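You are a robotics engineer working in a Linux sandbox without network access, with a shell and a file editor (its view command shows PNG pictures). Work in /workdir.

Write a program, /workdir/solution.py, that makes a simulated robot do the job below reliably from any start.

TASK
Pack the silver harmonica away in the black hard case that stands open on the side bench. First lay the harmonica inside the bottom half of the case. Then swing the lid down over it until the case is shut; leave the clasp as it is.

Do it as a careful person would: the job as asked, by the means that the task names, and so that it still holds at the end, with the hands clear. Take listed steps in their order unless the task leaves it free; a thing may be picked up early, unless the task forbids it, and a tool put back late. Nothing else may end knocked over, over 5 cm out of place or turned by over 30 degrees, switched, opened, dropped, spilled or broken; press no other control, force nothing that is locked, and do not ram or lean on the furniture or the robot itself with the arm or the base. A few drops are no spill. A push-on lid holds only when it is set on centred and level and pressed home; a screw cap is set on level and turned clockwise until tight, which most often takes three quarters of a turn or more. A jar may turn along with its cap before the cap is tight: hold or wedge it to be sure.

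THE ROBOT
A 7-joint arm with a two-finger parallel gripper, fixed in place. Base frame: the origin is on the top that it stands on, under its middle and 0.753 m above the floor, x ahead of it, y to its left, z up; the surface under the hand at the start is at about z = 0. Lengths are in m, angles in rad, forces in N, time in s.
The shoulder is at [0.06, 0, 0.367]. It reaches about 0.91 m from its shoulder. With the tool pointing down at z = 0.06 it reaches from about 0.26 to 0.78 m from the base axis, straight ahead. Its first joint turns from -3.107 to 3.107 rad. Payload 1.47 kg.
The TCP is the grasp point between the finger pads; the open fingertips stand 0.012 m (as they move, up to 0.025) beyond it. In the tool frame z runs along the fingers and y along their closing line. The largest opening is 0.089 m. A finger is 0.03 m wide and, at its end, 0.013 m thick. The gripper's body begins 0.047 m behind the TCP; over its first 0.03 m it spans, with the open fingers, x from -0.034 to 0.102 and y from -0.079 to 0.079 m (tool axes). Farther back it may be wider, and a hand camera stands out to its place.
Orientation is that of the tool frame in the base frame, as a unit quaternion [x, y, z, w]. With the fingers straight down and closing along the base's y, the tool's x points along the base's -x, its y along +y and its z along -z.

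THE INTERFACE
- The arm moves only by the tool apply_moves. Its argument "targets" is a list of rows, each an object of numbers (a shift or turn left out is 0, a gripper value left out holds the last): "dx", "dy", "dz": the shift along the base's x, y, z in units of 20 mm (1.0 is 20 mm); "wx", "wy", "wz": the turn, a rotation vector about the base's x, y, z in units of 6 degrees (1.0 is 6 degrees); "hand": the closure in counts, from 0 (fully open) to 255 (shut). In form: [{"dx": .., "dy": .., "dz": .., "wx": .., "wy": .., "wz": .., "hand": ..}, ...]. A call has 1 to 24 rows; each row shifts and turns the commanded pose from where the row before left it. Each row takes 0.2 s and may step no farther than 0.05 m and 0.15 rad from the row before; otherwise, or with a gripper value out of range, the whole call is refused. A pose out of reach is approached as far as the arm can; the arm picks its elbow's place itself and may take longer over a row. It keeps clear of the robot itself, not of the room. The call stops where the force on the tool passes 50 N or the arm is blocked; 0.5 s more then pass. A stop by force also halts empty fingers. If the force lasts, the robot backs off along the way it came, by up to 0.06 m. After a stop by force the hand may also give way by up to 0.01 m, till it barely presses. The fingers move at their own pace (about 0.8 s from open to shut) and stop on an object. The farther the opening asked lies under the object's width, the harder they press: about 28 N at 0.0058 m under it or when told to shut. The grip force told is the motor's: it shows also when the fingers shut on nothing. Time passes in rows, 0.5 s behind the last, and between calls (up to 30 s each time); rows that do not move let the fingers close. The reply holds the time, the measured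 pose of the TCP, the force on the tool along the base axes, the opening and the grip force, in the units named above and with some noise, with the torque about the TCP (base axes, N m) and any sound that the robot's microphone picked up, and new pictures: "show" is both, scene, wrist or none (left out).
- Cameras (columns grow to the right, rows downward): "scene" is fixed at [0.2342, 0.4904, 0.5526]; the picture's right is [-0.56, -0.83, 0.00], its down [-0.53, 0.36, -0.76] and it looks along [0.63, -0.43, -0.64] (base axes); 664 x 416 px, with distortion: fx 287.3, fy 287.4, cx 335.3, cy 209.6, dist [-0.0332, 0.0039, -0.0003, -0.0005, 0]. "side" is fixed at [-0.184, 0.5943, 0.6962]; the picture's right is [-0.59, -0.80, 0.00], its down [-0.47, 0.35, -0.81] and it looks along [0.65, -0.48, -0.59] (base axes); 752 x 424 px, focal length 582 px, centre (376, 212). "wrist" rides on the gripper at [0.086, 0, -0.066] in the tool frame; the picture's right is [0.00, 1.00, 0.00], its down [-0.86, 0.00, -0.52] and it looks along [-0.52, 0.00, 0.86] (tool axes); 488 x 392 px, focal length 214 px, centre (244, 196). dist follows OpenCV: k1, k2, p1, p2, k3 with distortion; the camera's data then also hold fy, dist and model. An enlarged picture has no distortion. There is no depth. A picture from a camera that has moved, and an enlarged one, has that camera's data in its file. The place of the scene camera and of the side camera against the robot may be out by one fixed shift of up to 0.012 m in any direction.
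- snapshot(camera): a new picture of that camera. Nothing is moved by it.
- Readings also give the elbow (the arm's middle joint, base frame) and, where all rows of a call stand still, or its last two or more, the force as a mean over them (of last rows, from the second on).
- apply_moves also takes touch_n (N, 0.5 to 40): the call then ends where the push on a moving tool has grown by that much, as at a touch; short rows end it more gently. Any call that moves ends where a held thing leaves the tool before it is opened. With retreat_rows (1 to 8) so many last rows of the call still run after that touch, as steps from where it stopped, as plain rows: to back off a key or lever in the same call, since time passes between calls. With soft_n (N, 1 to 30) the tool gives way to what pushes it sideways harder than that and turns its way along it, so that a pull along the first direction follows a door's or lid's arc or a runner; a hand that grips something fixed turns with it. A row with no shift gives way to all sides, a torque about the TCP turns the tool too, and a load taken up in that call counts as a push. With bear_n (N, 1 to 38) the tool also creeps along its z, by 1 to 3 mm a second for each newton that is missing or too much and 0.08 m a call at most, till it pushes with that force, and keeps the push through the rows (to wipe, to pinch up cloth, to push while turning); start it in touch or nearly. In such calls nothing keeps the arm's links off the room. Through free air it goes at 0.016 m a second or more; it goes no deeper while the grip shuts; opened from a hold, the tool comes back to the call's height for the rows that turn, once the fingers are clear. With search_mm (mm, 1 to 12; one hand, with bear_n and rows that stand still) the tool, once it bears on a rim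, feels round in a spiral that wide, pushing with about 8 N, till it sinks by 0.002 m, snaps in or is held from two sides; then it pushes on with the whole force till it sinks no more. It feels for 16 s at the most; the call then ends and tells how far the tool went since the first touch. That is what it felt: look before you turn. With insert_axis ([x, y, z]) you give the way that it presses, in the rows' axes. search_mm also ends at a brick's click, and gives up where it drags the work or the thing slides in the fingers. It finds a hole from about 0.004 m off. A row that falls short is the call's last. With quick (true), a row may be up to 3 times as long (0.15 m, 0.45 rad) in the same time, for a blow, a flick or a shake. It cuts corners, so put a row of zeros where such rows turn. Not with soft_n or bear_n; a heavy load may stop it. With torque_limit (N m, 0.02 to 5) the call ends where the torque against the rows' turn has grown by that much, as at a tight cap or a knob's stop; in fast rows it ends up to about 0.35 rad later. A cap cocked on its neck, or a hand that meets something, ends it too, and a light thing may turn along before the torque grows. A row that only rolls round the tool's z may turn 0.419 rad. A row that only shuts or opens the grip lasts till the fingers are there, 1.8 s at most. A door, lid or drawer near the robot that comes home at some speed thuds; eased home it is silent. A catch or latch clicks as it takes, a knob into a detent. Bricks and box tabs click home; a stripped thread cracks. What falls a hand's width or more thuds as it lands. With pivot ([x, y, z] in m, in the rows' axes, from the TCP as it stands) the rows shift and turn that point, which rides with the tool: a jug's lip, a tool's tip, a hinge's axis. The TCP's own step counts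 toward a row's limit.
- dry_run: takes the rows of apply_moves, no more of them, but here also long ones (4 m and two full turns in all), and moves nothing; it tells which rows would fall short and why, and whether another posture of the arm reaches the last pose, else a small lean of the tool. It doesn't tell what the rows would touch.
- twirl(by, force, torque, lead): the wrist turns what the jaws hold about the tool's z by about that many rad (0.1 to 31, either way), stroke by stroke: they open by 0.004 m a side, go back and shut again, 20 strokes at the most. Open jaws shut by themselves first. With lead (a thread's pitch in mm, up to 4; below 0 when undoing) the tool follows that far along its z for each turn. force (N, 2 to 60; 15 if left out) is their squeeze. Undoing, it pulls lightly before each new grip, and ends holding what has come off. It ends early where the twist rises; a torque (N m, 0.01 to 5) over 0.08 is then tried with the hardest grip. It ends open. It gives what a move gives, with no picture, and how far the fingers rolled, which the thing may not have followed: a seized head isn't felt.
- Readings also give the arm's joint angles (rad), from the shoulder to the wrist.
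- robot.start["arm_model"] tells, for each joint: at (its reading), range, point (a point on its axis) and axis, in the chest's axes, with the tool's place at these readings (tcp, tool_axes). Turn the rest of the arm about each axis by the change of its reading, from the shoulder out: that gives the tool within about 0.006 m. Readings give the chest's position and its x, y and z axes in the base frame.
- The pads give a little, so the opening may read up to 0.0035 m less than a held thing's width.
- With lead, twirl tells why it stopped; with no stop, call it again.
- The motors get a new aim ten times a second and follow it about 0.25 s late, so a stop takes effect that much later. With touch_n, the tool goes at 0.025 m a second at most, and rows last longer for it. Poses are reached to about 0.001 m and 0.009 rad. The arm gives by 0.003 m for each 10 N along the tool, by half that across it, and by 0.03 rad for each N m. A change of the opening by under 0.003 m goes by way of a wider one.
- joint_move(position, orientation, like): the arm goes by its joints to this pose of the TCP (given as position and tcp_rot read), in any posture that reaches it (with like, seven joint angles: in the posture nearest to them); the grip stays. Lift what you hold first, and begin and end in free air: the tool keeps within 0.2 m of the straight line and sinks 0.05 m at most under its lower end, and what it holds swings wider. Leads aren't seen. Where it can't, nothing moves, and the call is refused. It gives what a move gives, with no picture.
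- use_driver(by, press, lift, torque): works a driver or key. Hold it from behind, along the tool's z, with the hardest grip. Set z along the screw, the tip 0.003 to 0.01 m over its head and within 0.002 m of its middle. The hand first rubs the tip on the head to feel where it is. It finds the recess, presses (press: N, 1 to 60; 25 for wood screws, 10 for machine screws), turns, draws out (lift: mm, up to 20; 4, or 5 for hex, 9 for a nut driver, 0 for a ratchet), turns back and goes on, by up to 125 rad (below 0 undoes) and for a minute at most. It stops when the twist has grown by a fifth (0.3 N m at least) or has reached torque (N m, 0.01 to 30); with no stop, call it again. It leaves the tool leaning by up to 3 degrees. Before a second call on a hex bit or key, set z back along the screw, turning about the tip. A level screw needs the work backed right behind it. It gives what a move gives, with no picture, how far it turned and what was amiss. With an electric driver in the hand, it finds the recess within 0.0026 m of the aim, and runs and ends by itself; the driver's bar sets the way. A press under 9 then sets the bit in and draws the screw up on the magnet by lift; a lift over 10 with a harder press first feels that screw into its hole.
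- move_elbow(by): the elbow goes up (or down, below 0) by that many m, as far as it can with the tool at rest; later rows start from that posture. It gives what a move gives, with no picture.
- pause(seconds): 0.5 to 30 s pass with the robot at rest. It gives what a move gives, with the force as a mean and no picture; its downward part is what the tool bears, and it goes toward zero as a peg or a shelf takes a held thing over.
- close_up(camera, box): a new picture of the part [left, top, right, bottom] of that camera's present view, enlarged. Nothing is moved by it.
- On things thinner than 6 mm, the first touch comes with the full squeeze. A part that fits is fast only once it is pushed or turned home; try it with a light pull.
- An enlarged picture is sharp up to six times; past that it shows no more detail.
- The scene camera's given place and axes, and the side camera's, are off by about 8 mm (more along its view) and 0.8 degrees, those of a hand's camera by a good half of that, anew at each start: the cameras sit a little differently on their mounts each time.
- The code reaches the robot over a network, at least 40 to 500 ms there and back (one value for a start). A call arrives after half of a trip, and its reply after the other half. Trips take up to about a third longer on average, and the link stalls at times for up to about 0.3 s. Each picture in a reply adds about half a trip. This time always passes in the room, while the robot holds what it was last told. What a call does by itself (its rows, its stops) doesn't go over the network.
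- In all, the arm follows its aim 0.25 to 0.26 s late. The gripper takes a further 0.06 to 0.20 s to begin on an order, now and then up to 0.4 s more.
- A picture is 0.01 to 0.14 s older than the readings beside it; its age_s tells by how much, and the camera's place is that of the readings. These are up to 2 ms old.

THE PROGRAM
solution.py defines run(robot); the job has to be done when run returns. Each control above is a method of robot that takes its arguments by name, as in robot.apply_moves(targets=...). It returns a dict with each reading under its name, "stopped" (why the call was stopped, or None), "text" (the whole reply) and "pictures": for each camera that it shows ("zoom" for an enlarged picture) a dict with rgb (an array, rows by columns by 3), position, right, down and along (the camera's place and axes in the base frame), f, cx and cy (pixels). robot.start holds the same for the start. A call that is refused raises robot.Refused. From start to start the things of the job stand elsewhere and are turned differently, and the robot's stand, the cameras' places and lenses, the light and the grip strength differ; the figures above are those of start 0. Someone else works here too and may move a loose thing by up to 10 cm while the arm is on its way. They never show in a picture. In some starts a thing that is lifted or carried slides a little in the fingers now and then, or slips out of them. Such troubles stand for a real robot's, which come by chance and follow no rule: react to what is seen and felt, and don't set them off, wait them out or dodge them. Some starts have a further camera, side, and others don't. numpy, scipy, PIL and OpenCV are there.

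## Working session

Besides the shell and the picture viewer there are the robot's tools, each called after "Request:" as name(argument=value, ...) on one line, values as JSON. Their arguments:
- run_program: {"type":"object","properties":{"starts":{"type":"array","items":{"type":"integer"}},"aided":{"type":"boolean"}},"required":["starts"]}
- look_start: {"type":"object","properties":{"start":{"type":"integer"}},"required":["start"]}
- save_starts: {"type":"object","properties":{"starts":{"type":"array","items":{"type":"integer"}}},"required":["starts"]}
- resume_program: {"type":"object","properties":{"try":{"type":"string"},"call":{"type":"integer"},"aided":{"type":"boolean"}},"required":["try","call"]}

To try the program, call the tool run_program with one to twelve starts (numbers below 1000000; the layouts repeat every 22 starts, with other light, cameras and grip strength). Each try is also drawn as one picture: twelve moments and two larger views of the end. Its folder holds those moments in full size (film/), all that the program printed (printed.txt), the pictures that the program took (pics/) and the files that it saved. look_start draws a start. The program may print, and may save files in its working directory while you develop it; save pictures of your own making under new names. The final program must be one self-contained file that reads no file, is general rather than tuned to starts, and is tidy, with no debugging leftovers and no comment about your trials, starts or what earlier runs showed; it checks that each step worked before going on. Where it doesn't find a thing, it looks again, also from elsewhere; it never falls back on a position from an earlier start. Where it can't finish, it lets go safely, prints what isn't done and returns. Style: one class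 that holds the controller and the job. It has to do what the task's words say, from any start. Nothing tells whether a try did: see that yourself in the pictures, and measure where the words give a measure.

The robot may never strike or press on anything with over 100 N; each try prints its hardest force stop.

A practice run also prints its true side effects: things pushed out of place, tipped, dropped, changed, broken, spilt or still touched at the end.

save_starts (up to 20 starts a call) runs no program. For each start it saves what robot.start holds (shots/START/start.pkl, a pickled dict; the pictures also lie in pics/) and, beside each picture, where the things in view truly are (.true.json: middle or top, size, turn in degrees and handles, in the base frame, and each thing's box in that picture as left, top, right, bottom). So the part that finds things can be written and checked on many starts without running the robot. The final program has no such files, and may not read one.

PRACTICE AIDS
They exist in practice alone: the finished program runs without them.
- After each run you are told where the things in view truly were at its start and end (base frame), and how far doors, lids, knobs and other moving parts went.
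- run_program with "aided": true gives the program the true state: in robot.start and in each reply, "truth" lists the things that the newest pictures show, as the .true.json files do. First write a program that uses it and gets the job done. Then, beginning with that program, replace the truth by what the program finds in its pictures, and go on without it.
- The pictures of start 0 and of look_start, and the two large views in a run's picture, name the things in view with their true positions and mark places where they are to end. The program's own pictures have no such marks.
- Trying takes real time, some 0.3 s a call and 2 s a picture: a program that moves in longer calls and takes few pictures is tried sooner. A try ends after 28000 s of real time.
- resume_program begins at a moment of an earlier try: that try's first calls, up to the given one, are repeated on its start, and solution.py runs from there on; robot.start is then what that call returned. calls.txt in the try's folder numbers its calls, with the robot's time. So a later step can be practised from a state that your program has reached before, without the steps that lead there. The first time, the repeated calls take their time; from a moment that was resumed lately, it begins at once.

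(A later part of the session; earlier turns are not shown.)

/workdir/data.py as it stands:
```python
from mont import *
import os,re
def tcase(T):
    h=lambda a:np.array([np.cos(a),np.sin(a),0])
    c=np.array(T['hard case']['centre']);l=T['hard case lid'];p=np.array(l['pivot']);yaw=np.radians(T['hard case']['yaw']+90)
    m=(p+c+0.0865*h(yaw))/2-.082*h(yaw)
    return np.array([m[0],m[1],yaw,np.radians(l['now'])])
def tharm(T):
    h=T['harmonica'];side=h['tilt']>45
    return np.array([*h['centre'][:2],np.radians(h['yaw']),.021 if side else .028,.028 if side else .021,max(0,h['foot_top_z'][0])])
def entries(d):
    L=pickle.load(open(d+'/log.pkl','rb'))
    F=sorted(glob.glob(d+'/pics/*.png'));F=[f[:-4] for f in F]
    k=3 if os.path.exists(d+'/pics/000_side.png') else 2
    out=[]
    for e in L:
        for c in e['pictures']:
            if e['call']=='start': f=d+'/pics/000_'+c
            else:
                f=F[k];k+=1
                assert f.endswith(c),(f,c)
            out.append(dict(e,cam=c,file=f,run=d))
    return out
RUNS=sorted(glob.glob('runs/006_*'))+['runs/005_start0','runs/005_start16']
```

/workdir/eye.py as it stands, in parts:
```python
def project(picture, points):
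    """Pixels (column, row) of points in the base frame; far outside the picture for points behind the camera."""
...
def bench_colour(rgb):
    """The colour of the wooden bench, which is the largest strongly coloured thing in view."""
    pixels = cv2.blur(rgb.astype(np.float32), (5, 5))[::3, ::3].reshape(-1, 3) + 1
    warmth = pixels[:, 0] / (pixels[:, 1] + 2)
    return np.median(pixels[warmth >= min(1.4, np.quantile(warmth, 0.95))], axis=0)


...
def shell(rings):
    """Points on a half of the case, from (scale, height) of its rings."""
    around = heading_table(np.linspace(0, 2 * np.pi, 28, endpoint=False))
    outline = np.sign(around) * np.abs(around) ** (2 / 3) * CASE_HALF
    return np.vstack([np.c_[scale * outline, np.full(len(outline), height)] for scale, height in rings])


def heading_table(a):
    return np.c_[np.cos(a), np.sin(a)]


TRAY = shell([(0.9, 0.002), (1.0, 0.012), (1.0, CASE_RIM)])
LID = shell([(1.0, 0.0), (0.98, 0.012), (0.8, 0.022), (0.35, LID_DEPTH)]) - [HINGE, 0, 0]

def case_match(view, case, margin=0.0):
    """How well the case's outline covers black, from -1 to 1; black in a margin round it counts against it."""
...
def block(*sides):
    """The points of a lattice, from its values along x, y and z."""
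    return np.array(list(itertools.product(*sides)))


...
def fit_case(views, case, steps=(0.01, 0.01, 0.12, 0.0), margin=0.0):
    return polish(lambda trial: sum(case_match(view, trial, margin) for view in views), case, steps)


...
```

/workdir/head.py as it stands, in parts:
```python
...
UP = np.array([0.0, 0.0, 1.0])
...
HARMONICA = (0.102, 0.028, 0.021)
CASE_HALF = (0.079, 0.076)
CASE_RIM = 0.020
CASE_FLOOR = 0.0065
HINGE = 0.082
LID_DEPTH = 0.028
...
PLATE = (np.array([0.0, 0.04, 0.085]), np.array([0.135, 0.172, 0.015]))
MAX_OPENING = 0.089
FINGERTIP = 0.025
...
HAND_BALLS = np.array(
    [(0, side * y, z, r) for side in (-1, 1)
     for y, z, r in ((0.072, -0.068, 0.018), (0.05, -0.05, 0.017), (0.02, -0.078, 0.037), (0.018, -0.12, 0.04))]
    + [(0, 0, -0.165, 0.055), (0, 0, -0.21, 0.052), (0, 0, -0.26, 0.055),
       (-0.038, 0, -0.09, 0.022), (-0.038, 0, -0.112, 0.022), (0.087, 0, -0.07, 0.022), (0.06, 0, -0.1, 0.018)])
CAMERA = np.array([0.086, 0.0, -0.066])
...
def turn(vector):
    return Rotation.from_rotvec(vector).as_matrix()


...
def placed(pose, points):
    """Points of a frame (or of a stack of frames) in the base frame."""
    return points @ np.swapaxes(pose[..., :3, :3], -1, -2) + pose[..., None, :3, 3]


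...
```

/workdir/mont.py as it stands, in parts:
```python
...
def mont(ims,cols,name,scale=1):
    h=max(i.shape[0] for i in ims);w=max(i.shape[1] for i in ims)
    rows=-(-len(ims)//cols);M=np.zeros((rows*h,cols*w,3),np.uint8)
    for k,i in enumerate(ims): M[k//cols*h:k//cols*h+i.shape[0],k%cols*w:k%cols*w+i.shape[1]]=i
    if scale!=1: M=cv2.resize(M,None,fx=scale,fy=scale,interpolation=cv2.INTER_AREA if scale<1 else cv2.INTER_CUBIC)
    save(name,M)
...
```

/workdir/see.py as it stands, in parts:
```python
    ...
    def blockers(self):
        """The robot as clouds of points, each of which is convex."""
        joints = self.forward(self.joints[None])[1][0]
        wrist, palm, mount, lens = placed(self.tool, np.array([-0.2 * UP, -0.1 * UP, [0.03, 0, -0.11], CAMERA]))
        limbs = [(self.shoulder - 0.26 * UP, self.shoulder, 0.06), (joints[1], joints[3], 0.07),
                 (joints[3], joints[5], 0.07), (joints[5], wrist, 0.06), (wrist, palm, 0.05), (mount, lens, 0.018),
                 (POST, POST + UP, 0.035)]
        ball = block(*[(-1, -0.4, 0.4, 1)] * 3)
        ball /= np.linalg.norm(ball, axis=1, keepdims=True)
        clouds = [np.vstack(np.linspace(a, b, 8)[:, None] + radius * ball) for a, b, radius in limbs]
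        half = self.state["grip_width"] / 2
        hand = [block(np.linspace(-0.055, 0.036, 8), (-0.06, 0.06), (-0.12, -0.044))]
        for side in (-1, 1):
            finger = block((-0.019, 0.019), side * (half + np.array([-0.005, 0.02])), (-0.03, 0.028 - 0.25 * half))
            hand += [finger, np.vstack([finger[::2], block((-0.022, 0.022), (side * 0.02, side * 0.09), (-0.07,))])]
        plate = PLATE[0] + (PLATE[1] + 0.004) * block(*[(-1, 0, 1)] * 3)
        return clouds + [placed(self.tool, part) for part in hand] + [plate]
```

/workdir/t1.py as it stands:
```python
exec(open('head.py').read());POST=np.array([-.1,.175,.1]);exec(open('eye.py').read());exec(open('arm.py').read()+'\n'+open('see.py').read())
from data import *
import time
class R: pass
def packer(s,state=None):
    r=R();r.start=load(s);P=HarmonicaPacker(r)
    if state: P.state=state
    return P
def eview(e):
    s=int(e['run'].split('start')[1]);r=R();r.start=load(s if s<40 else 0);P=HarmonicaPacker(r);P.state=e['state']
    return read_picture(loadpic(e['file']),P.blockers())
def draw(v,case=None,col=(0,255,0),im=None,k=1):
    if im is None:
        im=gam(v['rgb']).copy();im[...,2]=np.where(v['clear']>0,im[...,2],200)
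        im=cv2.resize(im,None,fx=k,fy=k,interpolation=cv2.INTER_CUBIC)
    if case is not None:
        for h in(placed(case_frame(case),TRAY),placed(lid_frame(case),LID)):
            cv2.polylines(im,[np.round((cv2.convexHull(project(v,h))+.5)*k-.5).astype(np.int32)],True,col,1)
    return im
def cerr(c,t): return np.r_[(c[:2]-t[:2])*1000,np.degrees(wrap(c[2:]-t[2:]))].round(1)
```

View /workdir/pics/m1.png

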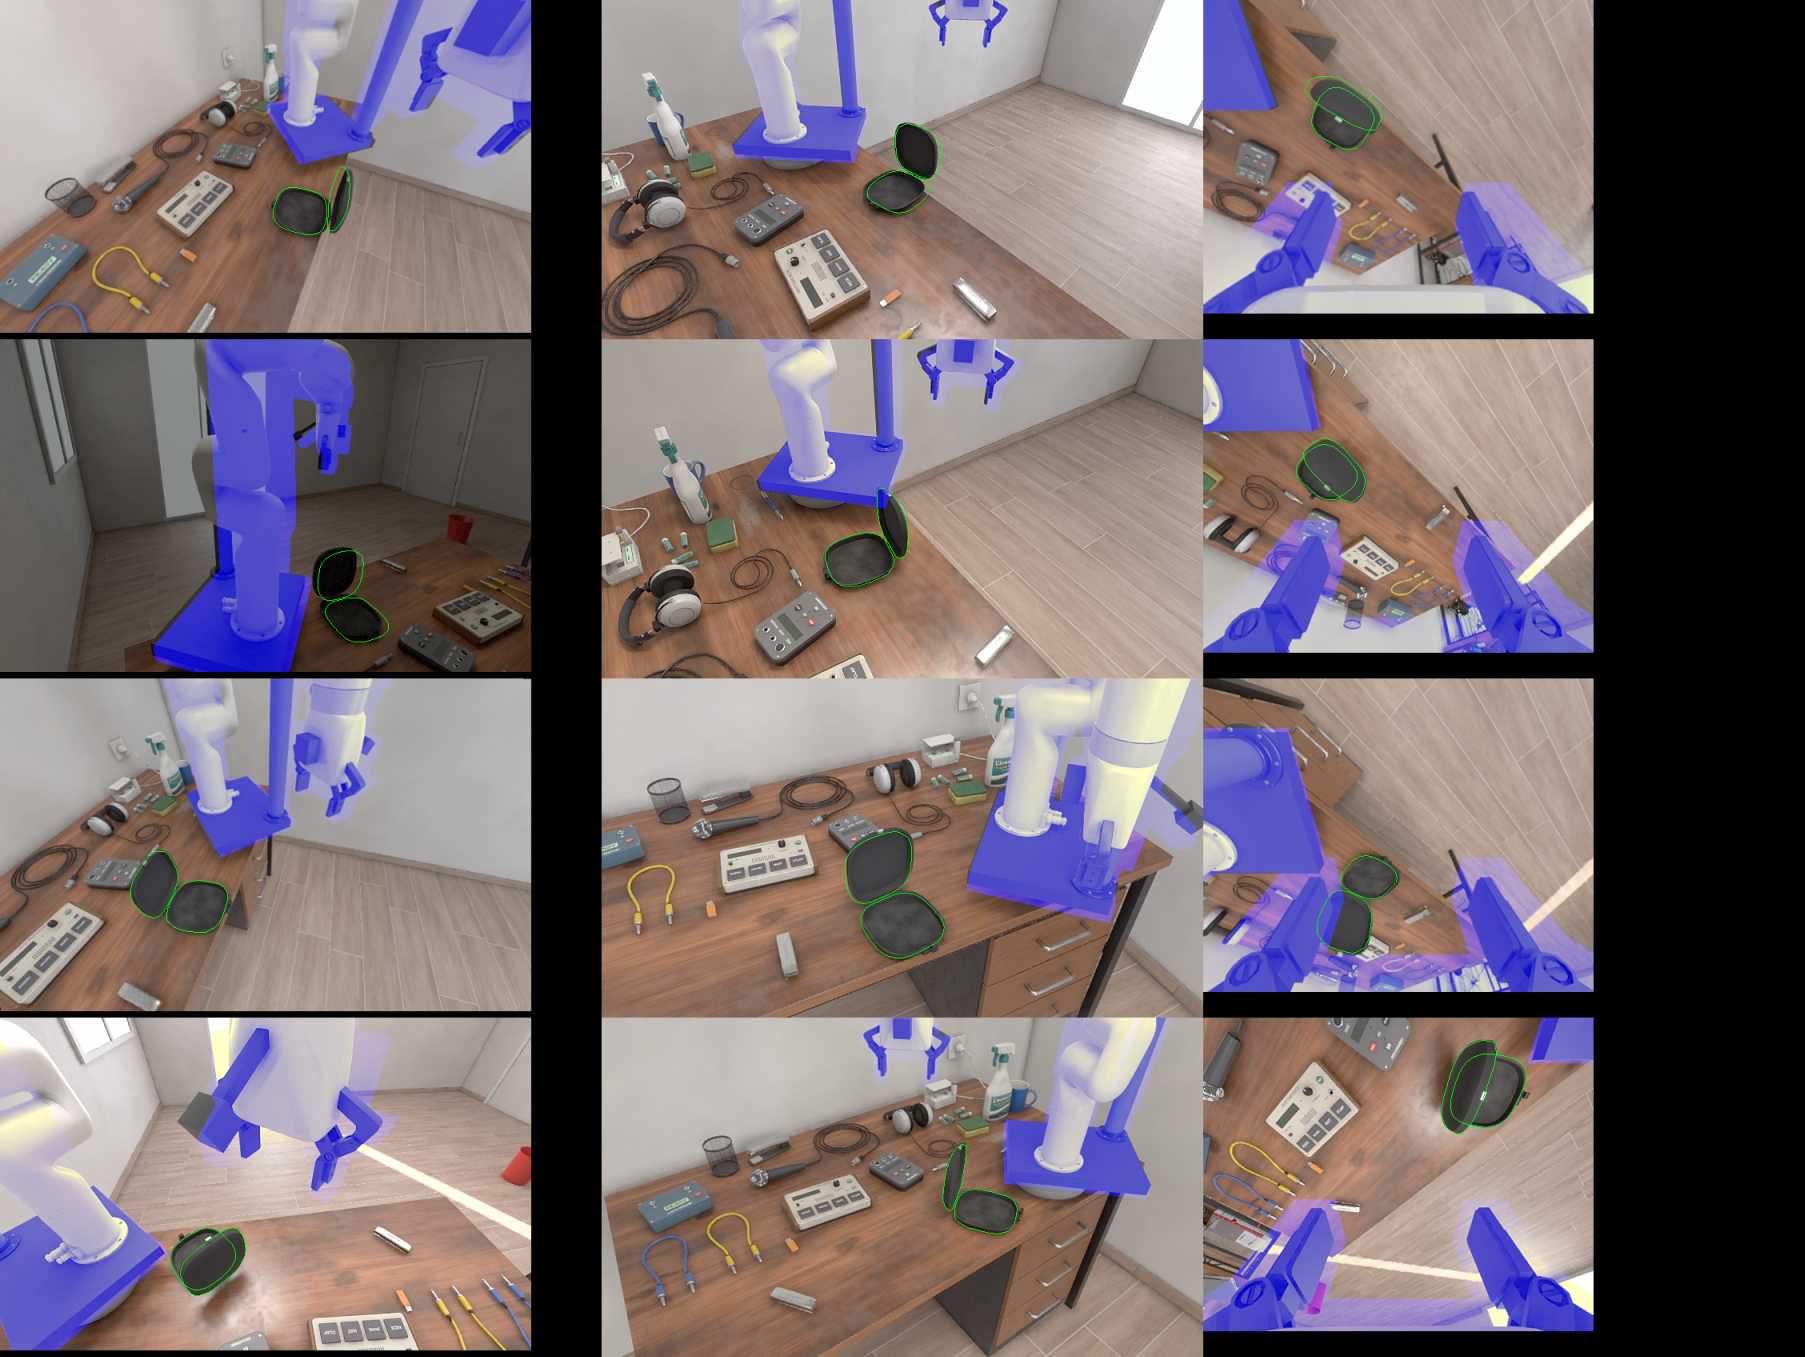

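```bash
cd /workdir && cat > t3.py <<'E'
exec(open('t1.py').read())
o=[]
for s in range(40):
    P=packer(s);p=P.state['pictures']['wrist'];T=P.tool
    o.append(np.r_[T[:3,:3].T@(p['position']-T[:3,3]),T[:3,:3].T@p['along'],p['f']])
    if s<14: print(s,o[-1].round(3))
o=np.array(o);print(o.min(0).round(3),o.max(0).round(3))
ims=[]
for s in (0,6,7,8,12,11):
    P=packer(s);p=P.state['pictures']['scene'];w=P.state['pictures']['wrist'];T=P.tool
    im=cv2.resize(gam(p['rgb']),None,fx=3,fy=3,interpolation=cv2.INTER_CUBIC)
    for b in np.vstack([HAND_BALLS,np.r_[T[:3,:3].T@(w['position']-T[:3,3]),.003]]):
        c=placed(T,b[None,:3]);u=(project(p,c)[0]+.5)*3;r=b[3]/((c[0]-p['position'])@p['along'])*p['f']*3
        cv2.circle(im,tuple(int(a) for a in u),int(r),(0,255,0) if b[3]>.004 else (255,0,0),1)
    u=(project(p,placed(T,np.array([[.03,0,-.07]])))[0]*3).astype(int)
    im=np.pad(im,((300,300),(300,300),(0,0)))
    ims.append(lab(im[u[1]+50:u[1]+550,u[0]+20:u[0]+580],s))
mont(ims,3,'m1')
E
python3 t3.py
```

```text
0 [ 8.700e-02  1.000e-03 -6.600e-02 -5.180e-01  2.000e-03  8.560e-01
  2.144e+02]
1 [ 8.400e-02 -0.000e+00 -6.100e-02 -5.190e-01  0.000e+00  8.550e-01
  2.144e+02]
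2 [ 8.700e-02 -0.000e+00 -6.600e-02 -5.180e-01  0.000e+00  8.550e-01
  2.144e+02]
3 [ 8.600e-02  0.000e+00 -6.600e-02 -5.190e-01 -1.000e-03  8.550e-01
  2.144e+02]
4 [ 8.700e-02 -0.000e+00 -6.600e-02 -5.170e-01 -0.000e+00  8.560e-01
  2.144e+02]
5 [ 8.600e-02  0.000e+00 -6.600e-02 -5.170e-01  1.000e-03  8.560e-01
  2.144e+02]
6 [ 8.600e-02  1.000e-03 -6.600e-02 -5.180e-01 -1.000e-03  8.560e-01
  2.144e+02]
7 [ 8.600e-02 -1.000e-03 -6.600e-02 -5.160e-01 -0.000e+00  8.570e-01
  2.144e+02]
8 [ 8.700e-02 -1.000e-03 -6.600e-02 -5.160e-01 -0.000e+00  8.570e-01
  2.144e+02]
9 [ 8.600e-02  0.000e+00 -6.600e-02 -5.180e-01 -0.000e+00  8.550e-01
  2.144e+02]
10 [ 8.800e-02  0.000e+00 -6.600e-02 -5.170e-01 -1.000e-03  8.560e-01
  2.144e+02]
11 [ 8.600e-02  1.000e-03 -6.600e-02 -5.160e-01 -0.000e+00  8.560e-01
  2.144e+02]
12 [ 8.700e-02 -1.000e-03 -6.600e-02 -5.180e-01 -0.000e+00  8.550e-01
  2.144e+02]
13 [ 8.700e-02  1.000e-03 -6.600e-02 -5.170e-01 -1.000e-03  8.560e-01
  2.144e+02]
[ 8.400e-02 -1.000e-03 -6.600e-02 -5.190e-01 -2.000e-03  8.550e-01
  2.144e+02] [ 8.800e-02  1.000e-03 -6.100e-02 -5.160e-01  2.000e-03  8.570e-01
  2.144e+02]
```

View /workdir/pics/m1.png

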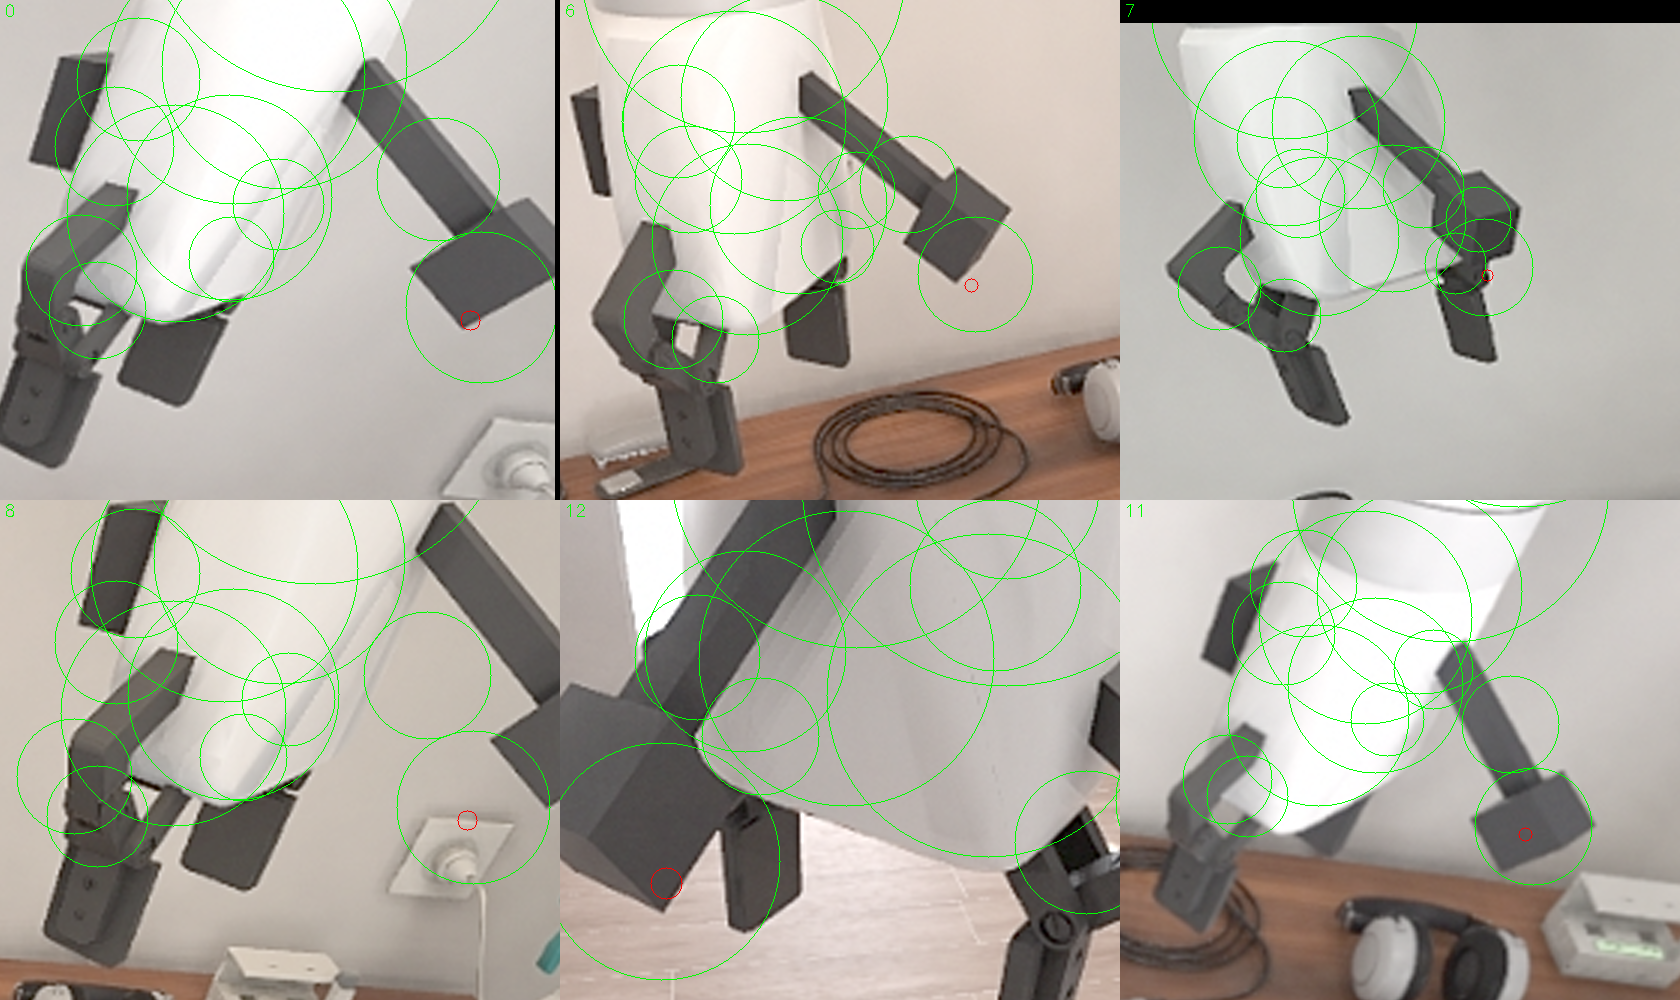

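```bash
cd /workdir && python3 - <<'E'
s=open('head.py').read()
s=s.replace("(0.087, 0, -0.07, 0.022), (0.06, 0, -0.1, 0.018)","(0.093, 0, -0.078, 0.024), (0.062, 0, -0.107, 0.016)")
s=s.replace("MAX_OPENING = 0.089","POST = np.array([-0.1, 0.175, 0.1])\nMAX_OPENING = 0.089")
open('head.py','w').write(s)
s=open('see.py').read()
s=s.replace("[0.03, 0, -0.11], CAMERA]))","[0.03, 0, -0.12], [0.1, 0, -0.08]]))").replace("(mount, lens, 0.018)","(mount, lens, 0.025)")
open('see.py','w').write(s)
E
cat > t4.py <<'E'
exec(open('t1.py').read())
D=[]
for d in RUNS:
    E=entries(d)
    for t in('survey','case'):
        e=[e for e in E if e['tag']==t and e['cam']=='wrist'][0]
        D.append((d,t,eview(e),tcase(e['T'])))
ims=[]
for d,t,v,tc in D:
    c,sc=fit_case([v],tc+[.008,-.005,.05,0]);c4,sc4=fit_case([v],c,(.005,.005,.05,.1))
    print(d[5:],t,cerr(c,tc)[:3],'%.2f'%sc,cerr(c4,tc))
    if t=='case':
        im=draw(v,c,k=3);u=(project(v,np.array([[*c[:2],.06]]))[0]*3).astype(int);im=np.pad(im,((300,300),(300,300),(0,0)))
        ims.append(lab(im[u[1]+60:u[1]+540,u[0]+60:u[0]+540],d[5:]))
mont(ims[:12],4,'m1')
E
python3 t4.py
```

```text
006_start1 survey [ 4.6  6.1 -4.6] 0.56 [ 2.  10.8 -4.4 -4. ]
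006_start1 case [-1.5 -9.1 -4.3] 0.67 [-5.2 -5.5 -2.5 -3.2]
006_start10 survey [-6.1 -5.3 -5.1] 0.51 [-5.1 -4.5 -2.3 -1.6]
006_start10 case [-4.2 -2.7 -0.5] 0.87 [-3.8 -1.1 -0.6 -0.8]
006_start12 survey [-6.8  2.8 -0.2] 0.41 [-6.9  1.9 -0.2 -1.7]
006_start12 case [-2.3 -1.3  2.6] 0.80 [-1.8 -1.9  2.2 -0.2]
006_start14 survey [-7.2 -4.6  2.2] 0.75 [-4.5 -5.1  0.2 -1.8]
006_start14 case [-4.  -2.4  2.4] 0.79 [-2.5 -2.8  2.1 -0.6]
006_start15 survey [-0.8  7.5 -1.4] 0.66 [-0.   4.8 -1.8 -1.8]
006_start15 case [-4.3  1.   1.2] 0.74 [-2.5  0.6  0.9 -1. ]
006_start17 survey [2.5 2.9 1.2] 0.47 [ 2.1  2.4  1.1 -2.6]
006_start17 case [-1.5 -2.4 -1.3] 0.77 [-3.1 -1.9 -1.2 -1.3]
006_start2 survey [-1.8 -4.1 -3. ] 0.52 [ 1.2 -4.2 -2.2 -1.6]
006_start2 case [-3.6 -5.1 -1. ] 0.82 [-2.5 -2.9 -1.4 -1.1]
006_start3 survey [ 7.1 -2.7 -4.7] 0.72 [ 5.5 -0.3 -4.6 -2.4]
006_start3 case [ 7.  -2.1 -3.7] 0.76 [ 4.9 -0.1 -3.7 -1.4]
006_start5 survey [ 5.8 -2.8 -1.3] 0.85 [ 6.  -5.1 -1.1 -0.6]
006_start5 case [ 4.3 -1.6  0.1] 0.79 [ 5.  -1.4 -0.8  0.3]
006_start6 survey [ 4.8 -7.5 -2.7] 0.65 [ 4.7 -7.4 -2.7  0.1]
006_start6 case [ 2.1 -3.8 -1. ] 0.83 [ 2.  -3.6 -1.2 -0.1]
006_start7 survey [ 1.6 -0.6 -0.9] 0.62 [ 2.  -0.3  0.7 -1.4]
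006_start7 case [3.6 0.4 0.2] 0.98 [ 3.3  1.8 -0.3 -0.4]
006_start8 survey [-4.2 -4.1 -0.8] 0.53 [-2.3 -2.1  0.2 -1.7]
006_start8 case [-4.5 -5.  -1. ] 0.79 [-2.2 -4.4 -0.8 -1.3]
005_start0 survey [-5.6 -6.9  2.5] 0.54 [-5.5 -4.3 -0.3 -0.9]
005_start0 case [-3.4 -2.3 -0.4] 0.88 [-1.9 -1.1 -0.3 -0.9]
005_start16 survey [-13.7  -2.3  -1.2] 0.31 [-12.    0.6   0.   -6.7]
005_start16 case [-0.9  4.9 -0.4] 0.84 [-0.5  2.7 -0.9  0.6]
```

View /workdir/pics/m1.png

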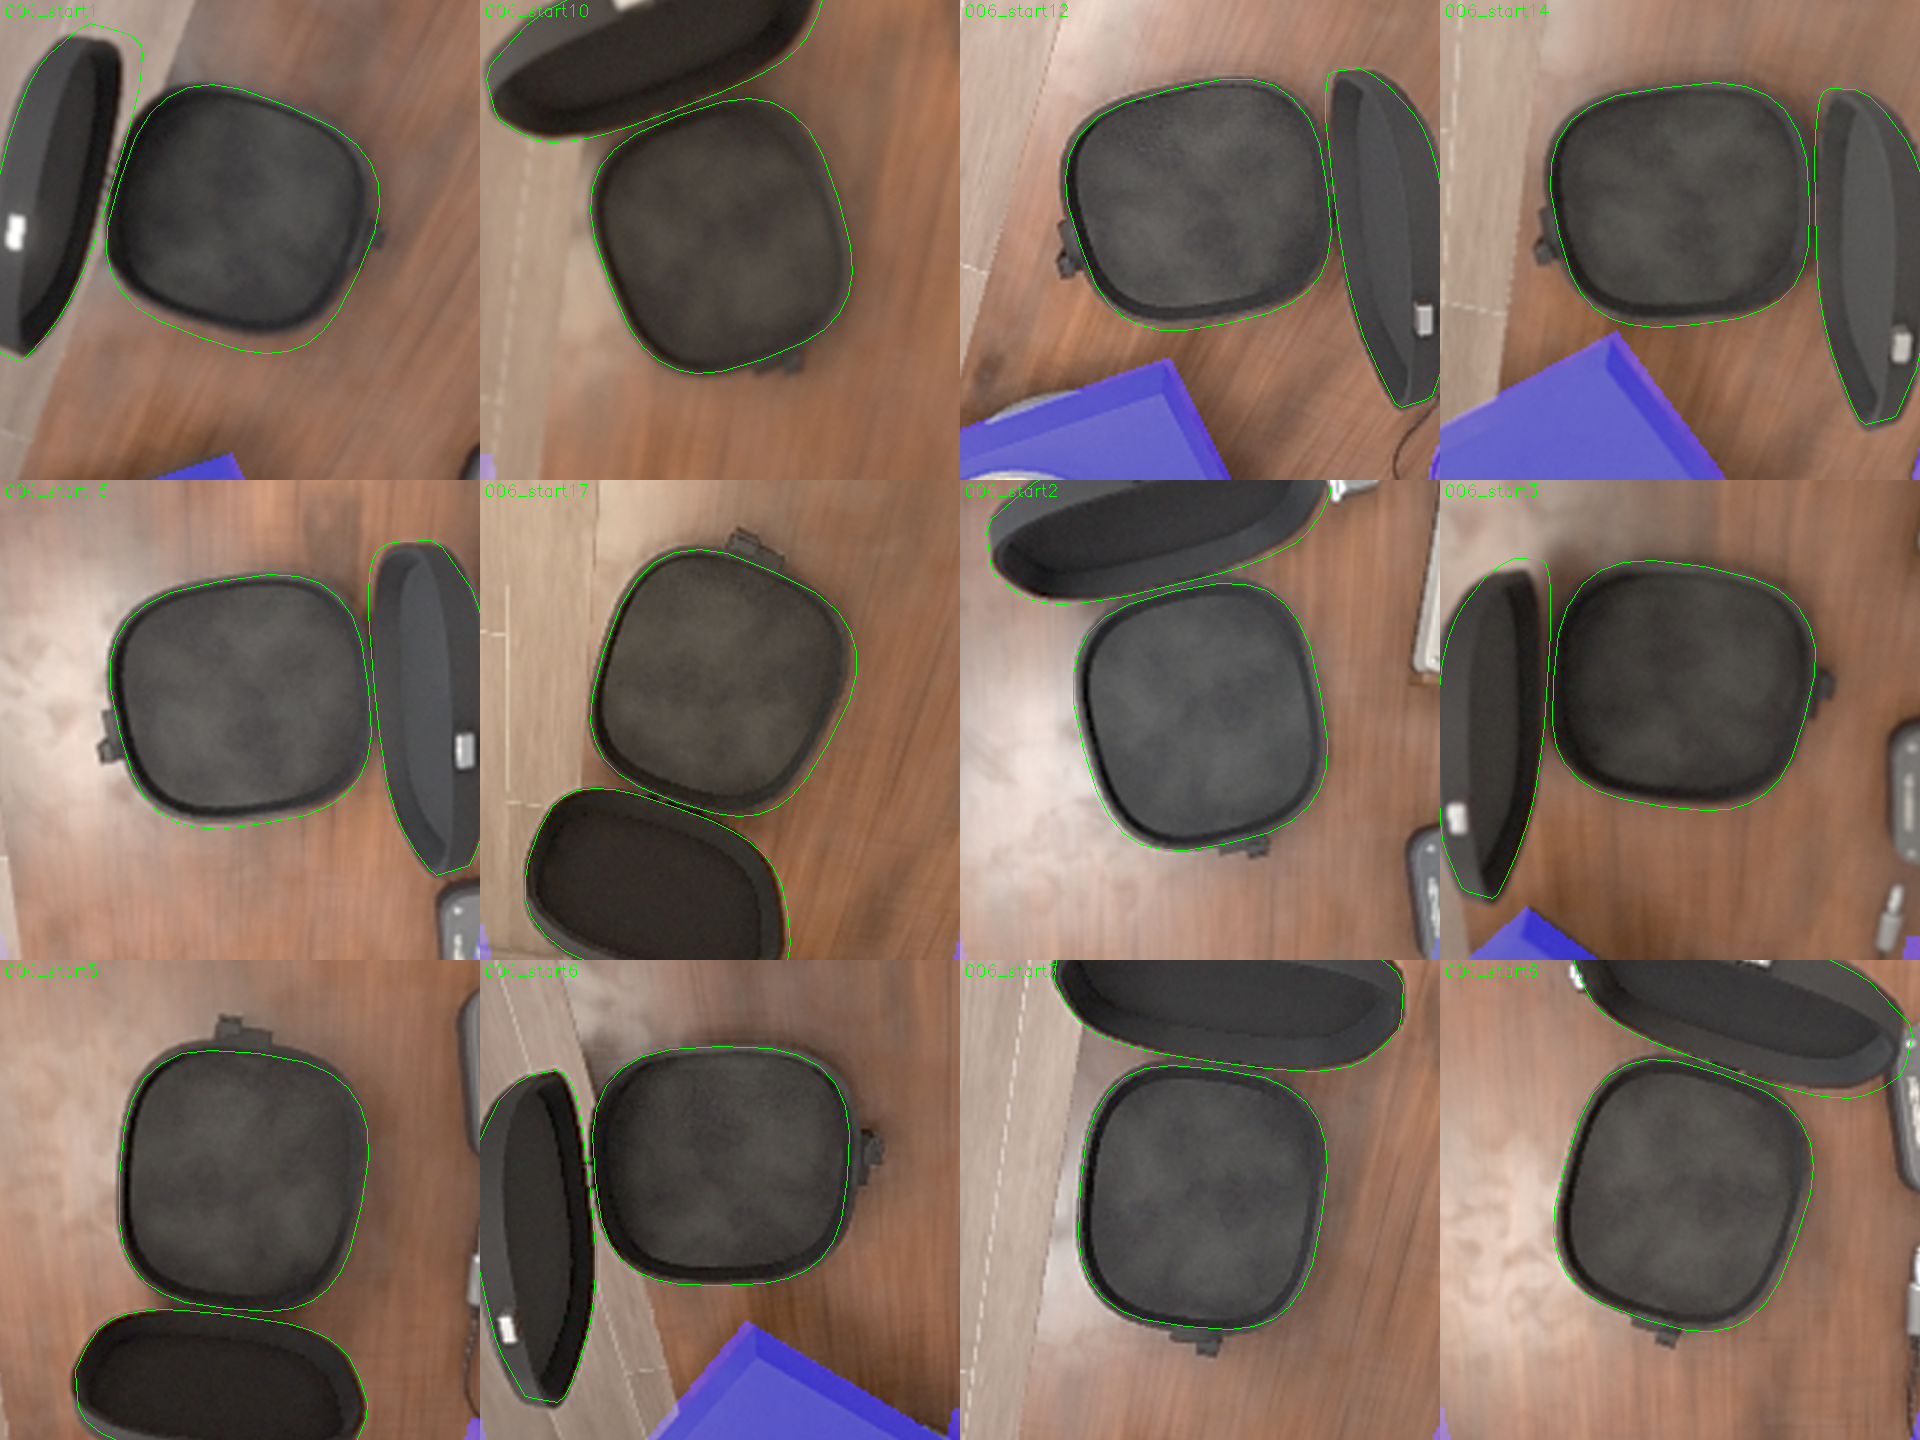

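```bash
cd /workdir && cat > t5.py <<'E'
exec(open('t1.py').read())
D=[]
for d in RUNS:
    E=entries(d)
    for e in E:
        if e['tag']=='case' or (e['tag']=='shut' and e['cam']=='wrist') or (e['tag']=='survey' and e['cam']=='side'): D.append([d,e['tag'],eview(e),tcase(e['T']),tcase(e['T'])])
names='a b n hinge la lb loff s1 s2 s3 depth t0'.split()
p=np.array([.079,.076,3,.082,.079,.076,.082,.98,.8,.35,.028,.9]);st=np.array([.002,.002,.25,.002,.002,.002,.002,.03,.06,.15,.002,.04])
def setp(p):
    global TRAY,LID,HINGE
    a,b,n,HINGE,la,lb,loff,s1,s2,s3,dp,t0=p
    ar=heading_table(np.linspace(0,2*np.pi,28,endpoint=False));o=np.sign(ar)*np.abs(ar)**(2/n)
    f=lambda R,h:np.vstack([np.c_[s*o*h,np.full(28,z)] for s,z in R])
    TRAY=f([(t0,.002),(1,.012),(1,.02)],[a,b]);LID=f([(1,0),(s1,.012),(s2,dp*.8),(s3,dp)],[la,lb])-[loff,0,0]
def tot(p):
    setp(p);return sum(case_match(x[2],x[3]) for x in D)
for it in range(7):
    setp(p)
    for x in D: x[3]=fit_case([x[2]],x[3],(.004,.004,.05,0))[0]
    r=optimize.minimize(lambda c:-tot(p+c*st),np.zeros(12),method='Nelder-Mead',options=dict(initial_simplex=np.vstack([np.zeros(12),-np.eye(12)*(1 if it%2==0 else -.6)]),maxfev=400))
    p=p+r.x*st;print(it,-r.fun/len(D),dict(zip(names,p.round(4).tolist())),flush=True)
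setp(p);ims=[]
for d,t,v,c,tc in D:
    if t=='case':
        print(d[5:],cerr(c,tc)[:3], (turn(-UP*tc[2])@np.r_[c[:2]-tc[:2],0]*1000).round(1))
        im=draw(v,c,k=2);u=(project(v,np.array([[*c[:2],.08]]))[0]*2).astype(int);im=np.pad(im,((300,300),(300,300),(0,0)))
        ims.append(lab(im[u[1]+100:u[1]+500,u[0]+100:u[0]+500],d[5:]))
mont(ims[:12],4,'m1')
E
time python3 t5.py
```

```text
0 0.6816813697464225 {'a': 0.0817, 'b': 0.0728, 'n': 2.8345, 'hinge': 0.0834, 'la': 0.0784, 'lb': 0.0744, 'loff': 0.0831, 's1': 0.9656, 's2': 0.773, 's3': 0.298, 'depth': 0.0267, 't0': 0.9626}
1 0.6887898991969714 {'a': 0.0816, 'b': 0.0727, 'n': 2.834, 'hinge': 0.0835, 'la': 0.0784, 'lb': 0.0742, 'loff': 0.0832, 's1': 0.9663, 's2': 0.7732, 's3': 0.371, 'depth': 0.0259, 't0': 0.9701}
2 0.6894415027295523 {'a': 0.0816, 'b': 0.0727, 'n': 2.8348, 'hinge': 0.0835, 'la': 0.0784, 'lb': 0.0742, 'loff': 0.0832, 's1': 0.9662, 's2': 0.7732, 's3': 0.3552, 'depth': 0.0259, 't0': 0.97}
3 0.6895203218907204 {'a': 0.0816, 'b': 0.0727, 'n': 2.8349, 'hinge': 0.0835, 'la': 0.0784, 'lb': 0.0742, 'loff': 0.0832, 's1': 0.9662, 's2': 0.7733, 's3': 0.3665, 'depth': 0.0258, 't0': 0.9702}
4 0.6895315949986829 {'a': 0.0816, 'b': 0.0727, 'n': 2.835, 'hinge': 0.0835, 'la': 0.0784, 'lb': 0.0742, 'loff': 0.0832, 's1': 0.9662, 's2': 0.7725, 's3': 0.3482, 'depth': 0.0258, 't0': 0.9703}
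5 0.6896016917742658 {'a': 0.0816, 'b': 0.0727, 'n': 2.8357, 'hinge': 0.0835, 'la': 0.0784, 'lb': 0.0742, 'loff': 0.0832, 's1': 0.9663, 's2': 0.7712, 's3': 0.3706, 'depth': 0.0258, 't0': 0.9709}
6 0.6896028839511344 {'a': 0.0816, 'b': 0.0727, 'n': 2.8355, 'hinge': 0.0835, 'la': 0.0784, 'lb': 0.0742, 'loff': 0.0832, 's1': 0.9664, 's2': 0.7715, 's3': 0.3535, 'depth': 0.0258, 't0': 0.971}
006_start1 [ 0.5 -6.6 -2.4] [-4.4  4.9  0. ]
006_start10 [-4.3 -2.  -0.2] [-3.   3.6  0. ]
006_start12 [ 0.4 -2.   0.6] [1.9 0.8 0. ]
006_start14 [-2.4 -0.7  0.9] [-1.9 -1.7  0. ]
006_start15 [-2.6  3.  -0.7] [-3.9  0.9  0. ]
006_start17 [-0.5 -0.2 -1. ] [0.5 0.3 0. ]
006_start2 [-2.3 -4.6 -0.5] [-5.2 -0.4  0. ]
006_start3 [ 7.9 -0.5 -1.8] [-5.5 -5.7  0. ]
006_start5 [ 4.2 -0.6  0.1] [-3.  3.  0.]
006_start6 [ 2.7 -3.4 -0.7] [-4.3 -0.2  0. ]
006_start7 [3.5 0.9 0.2] [ 3. -2.  0.]
006_start8 [-4.3 -4.  -0.3] [-5.7 -1.7  0. ]
005_start0 [-2.6 -2.5  0.2] [-3.6 -0.1  0. ]
005_start16 [ 0.1  2.7 -0.7] [2.4 1.3 0. ]
real	1m28.737s
user	1m28.186s
sys	0m0.554s
```

View /workdir/pics/m1.png

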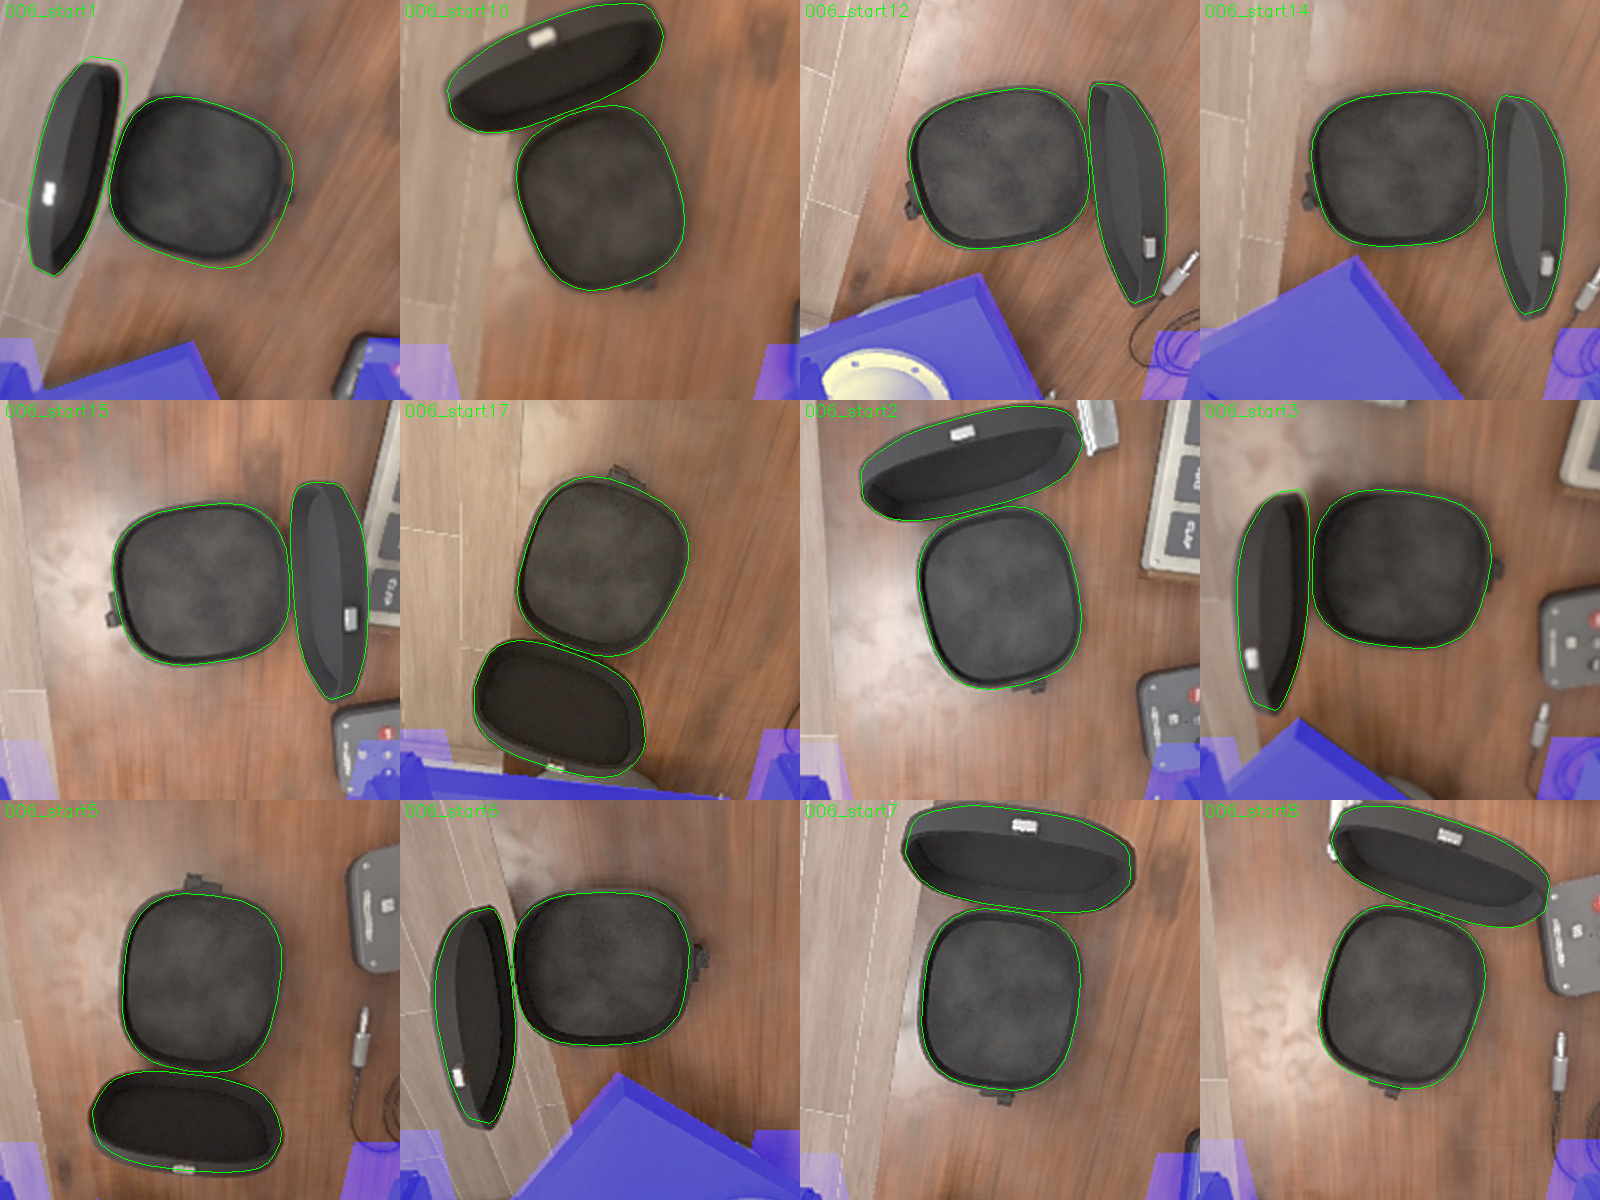

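```bash
cd /workdir && python3 - <<'E'
s=open('head.py').read()
s=s.replace("CASE_HALF = (0.079, 0.076)","CASE_HALF = (0.081, 0.073)").replace("HINGE = 0.082","HINGE = 0.083")
open('head.py','w').write(s)
s=open('eye.py').read()
s=s.replace("TRAY = shell([(0.9, 0.002), (1.0, 0.012), (1.0, CASE_RIM)])","TRAY = shell([(0.97, 0.002), (1.0, 0.012), (1.0, CASE_RIM)])")
s=s.replace("LID = shell([(1.0, 0.0), (0.98, 0.012), (0.8, 0.022), (0.35, LID_DEPTH)]) - [HINGE, 0, 0]","LID = shell([(1.0, 0.0), (0.97, 0.012), (0.77, 0.021), (0.35, 0.026)]) * [0.97, 1.01, 1] - [HINGE, 0, 0]")
open('eye.py','w').write(s)
E
cat > t6.py <<'E'
exec(open('t1.py').read())
ims=[]
for d in RUNS[:8]:
    E=[e for e in entries(d) if e['cam']=='wrist'][:3]
    V=[eview(e) for e in E]
    m=np.max([v['rgb'].astype(float)[...,0]/bench_colour(v['rgb'])[0] for v in V],0)
    im=np.repeat((np.clip(m,0,1)*255).astype(np.uint8)[...,None],3,2)
    k=2;im=cv2.resize(im,None,fx=k,fy=k,interpolation=cv2.INTER_CUBIC)
    P=packer(0,E[0]['state'])
    for side in(-1,1):
        f=placed(P.tool,block((-.015,.015),side*(.0445+np.array([0,.013])),(-.03,.012)))
        cv2.polylines(im,[np.round((cv2.convexHull(project(V[0],f))+.5)*k-.5).astype(np.int32)],True,(0,255,0),1)
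    ims.append(lab(im[440:,60:-60],d[5:]))
mont(ims,2,'m1')
E
python3 t6.py
```

```text
(no output)
```

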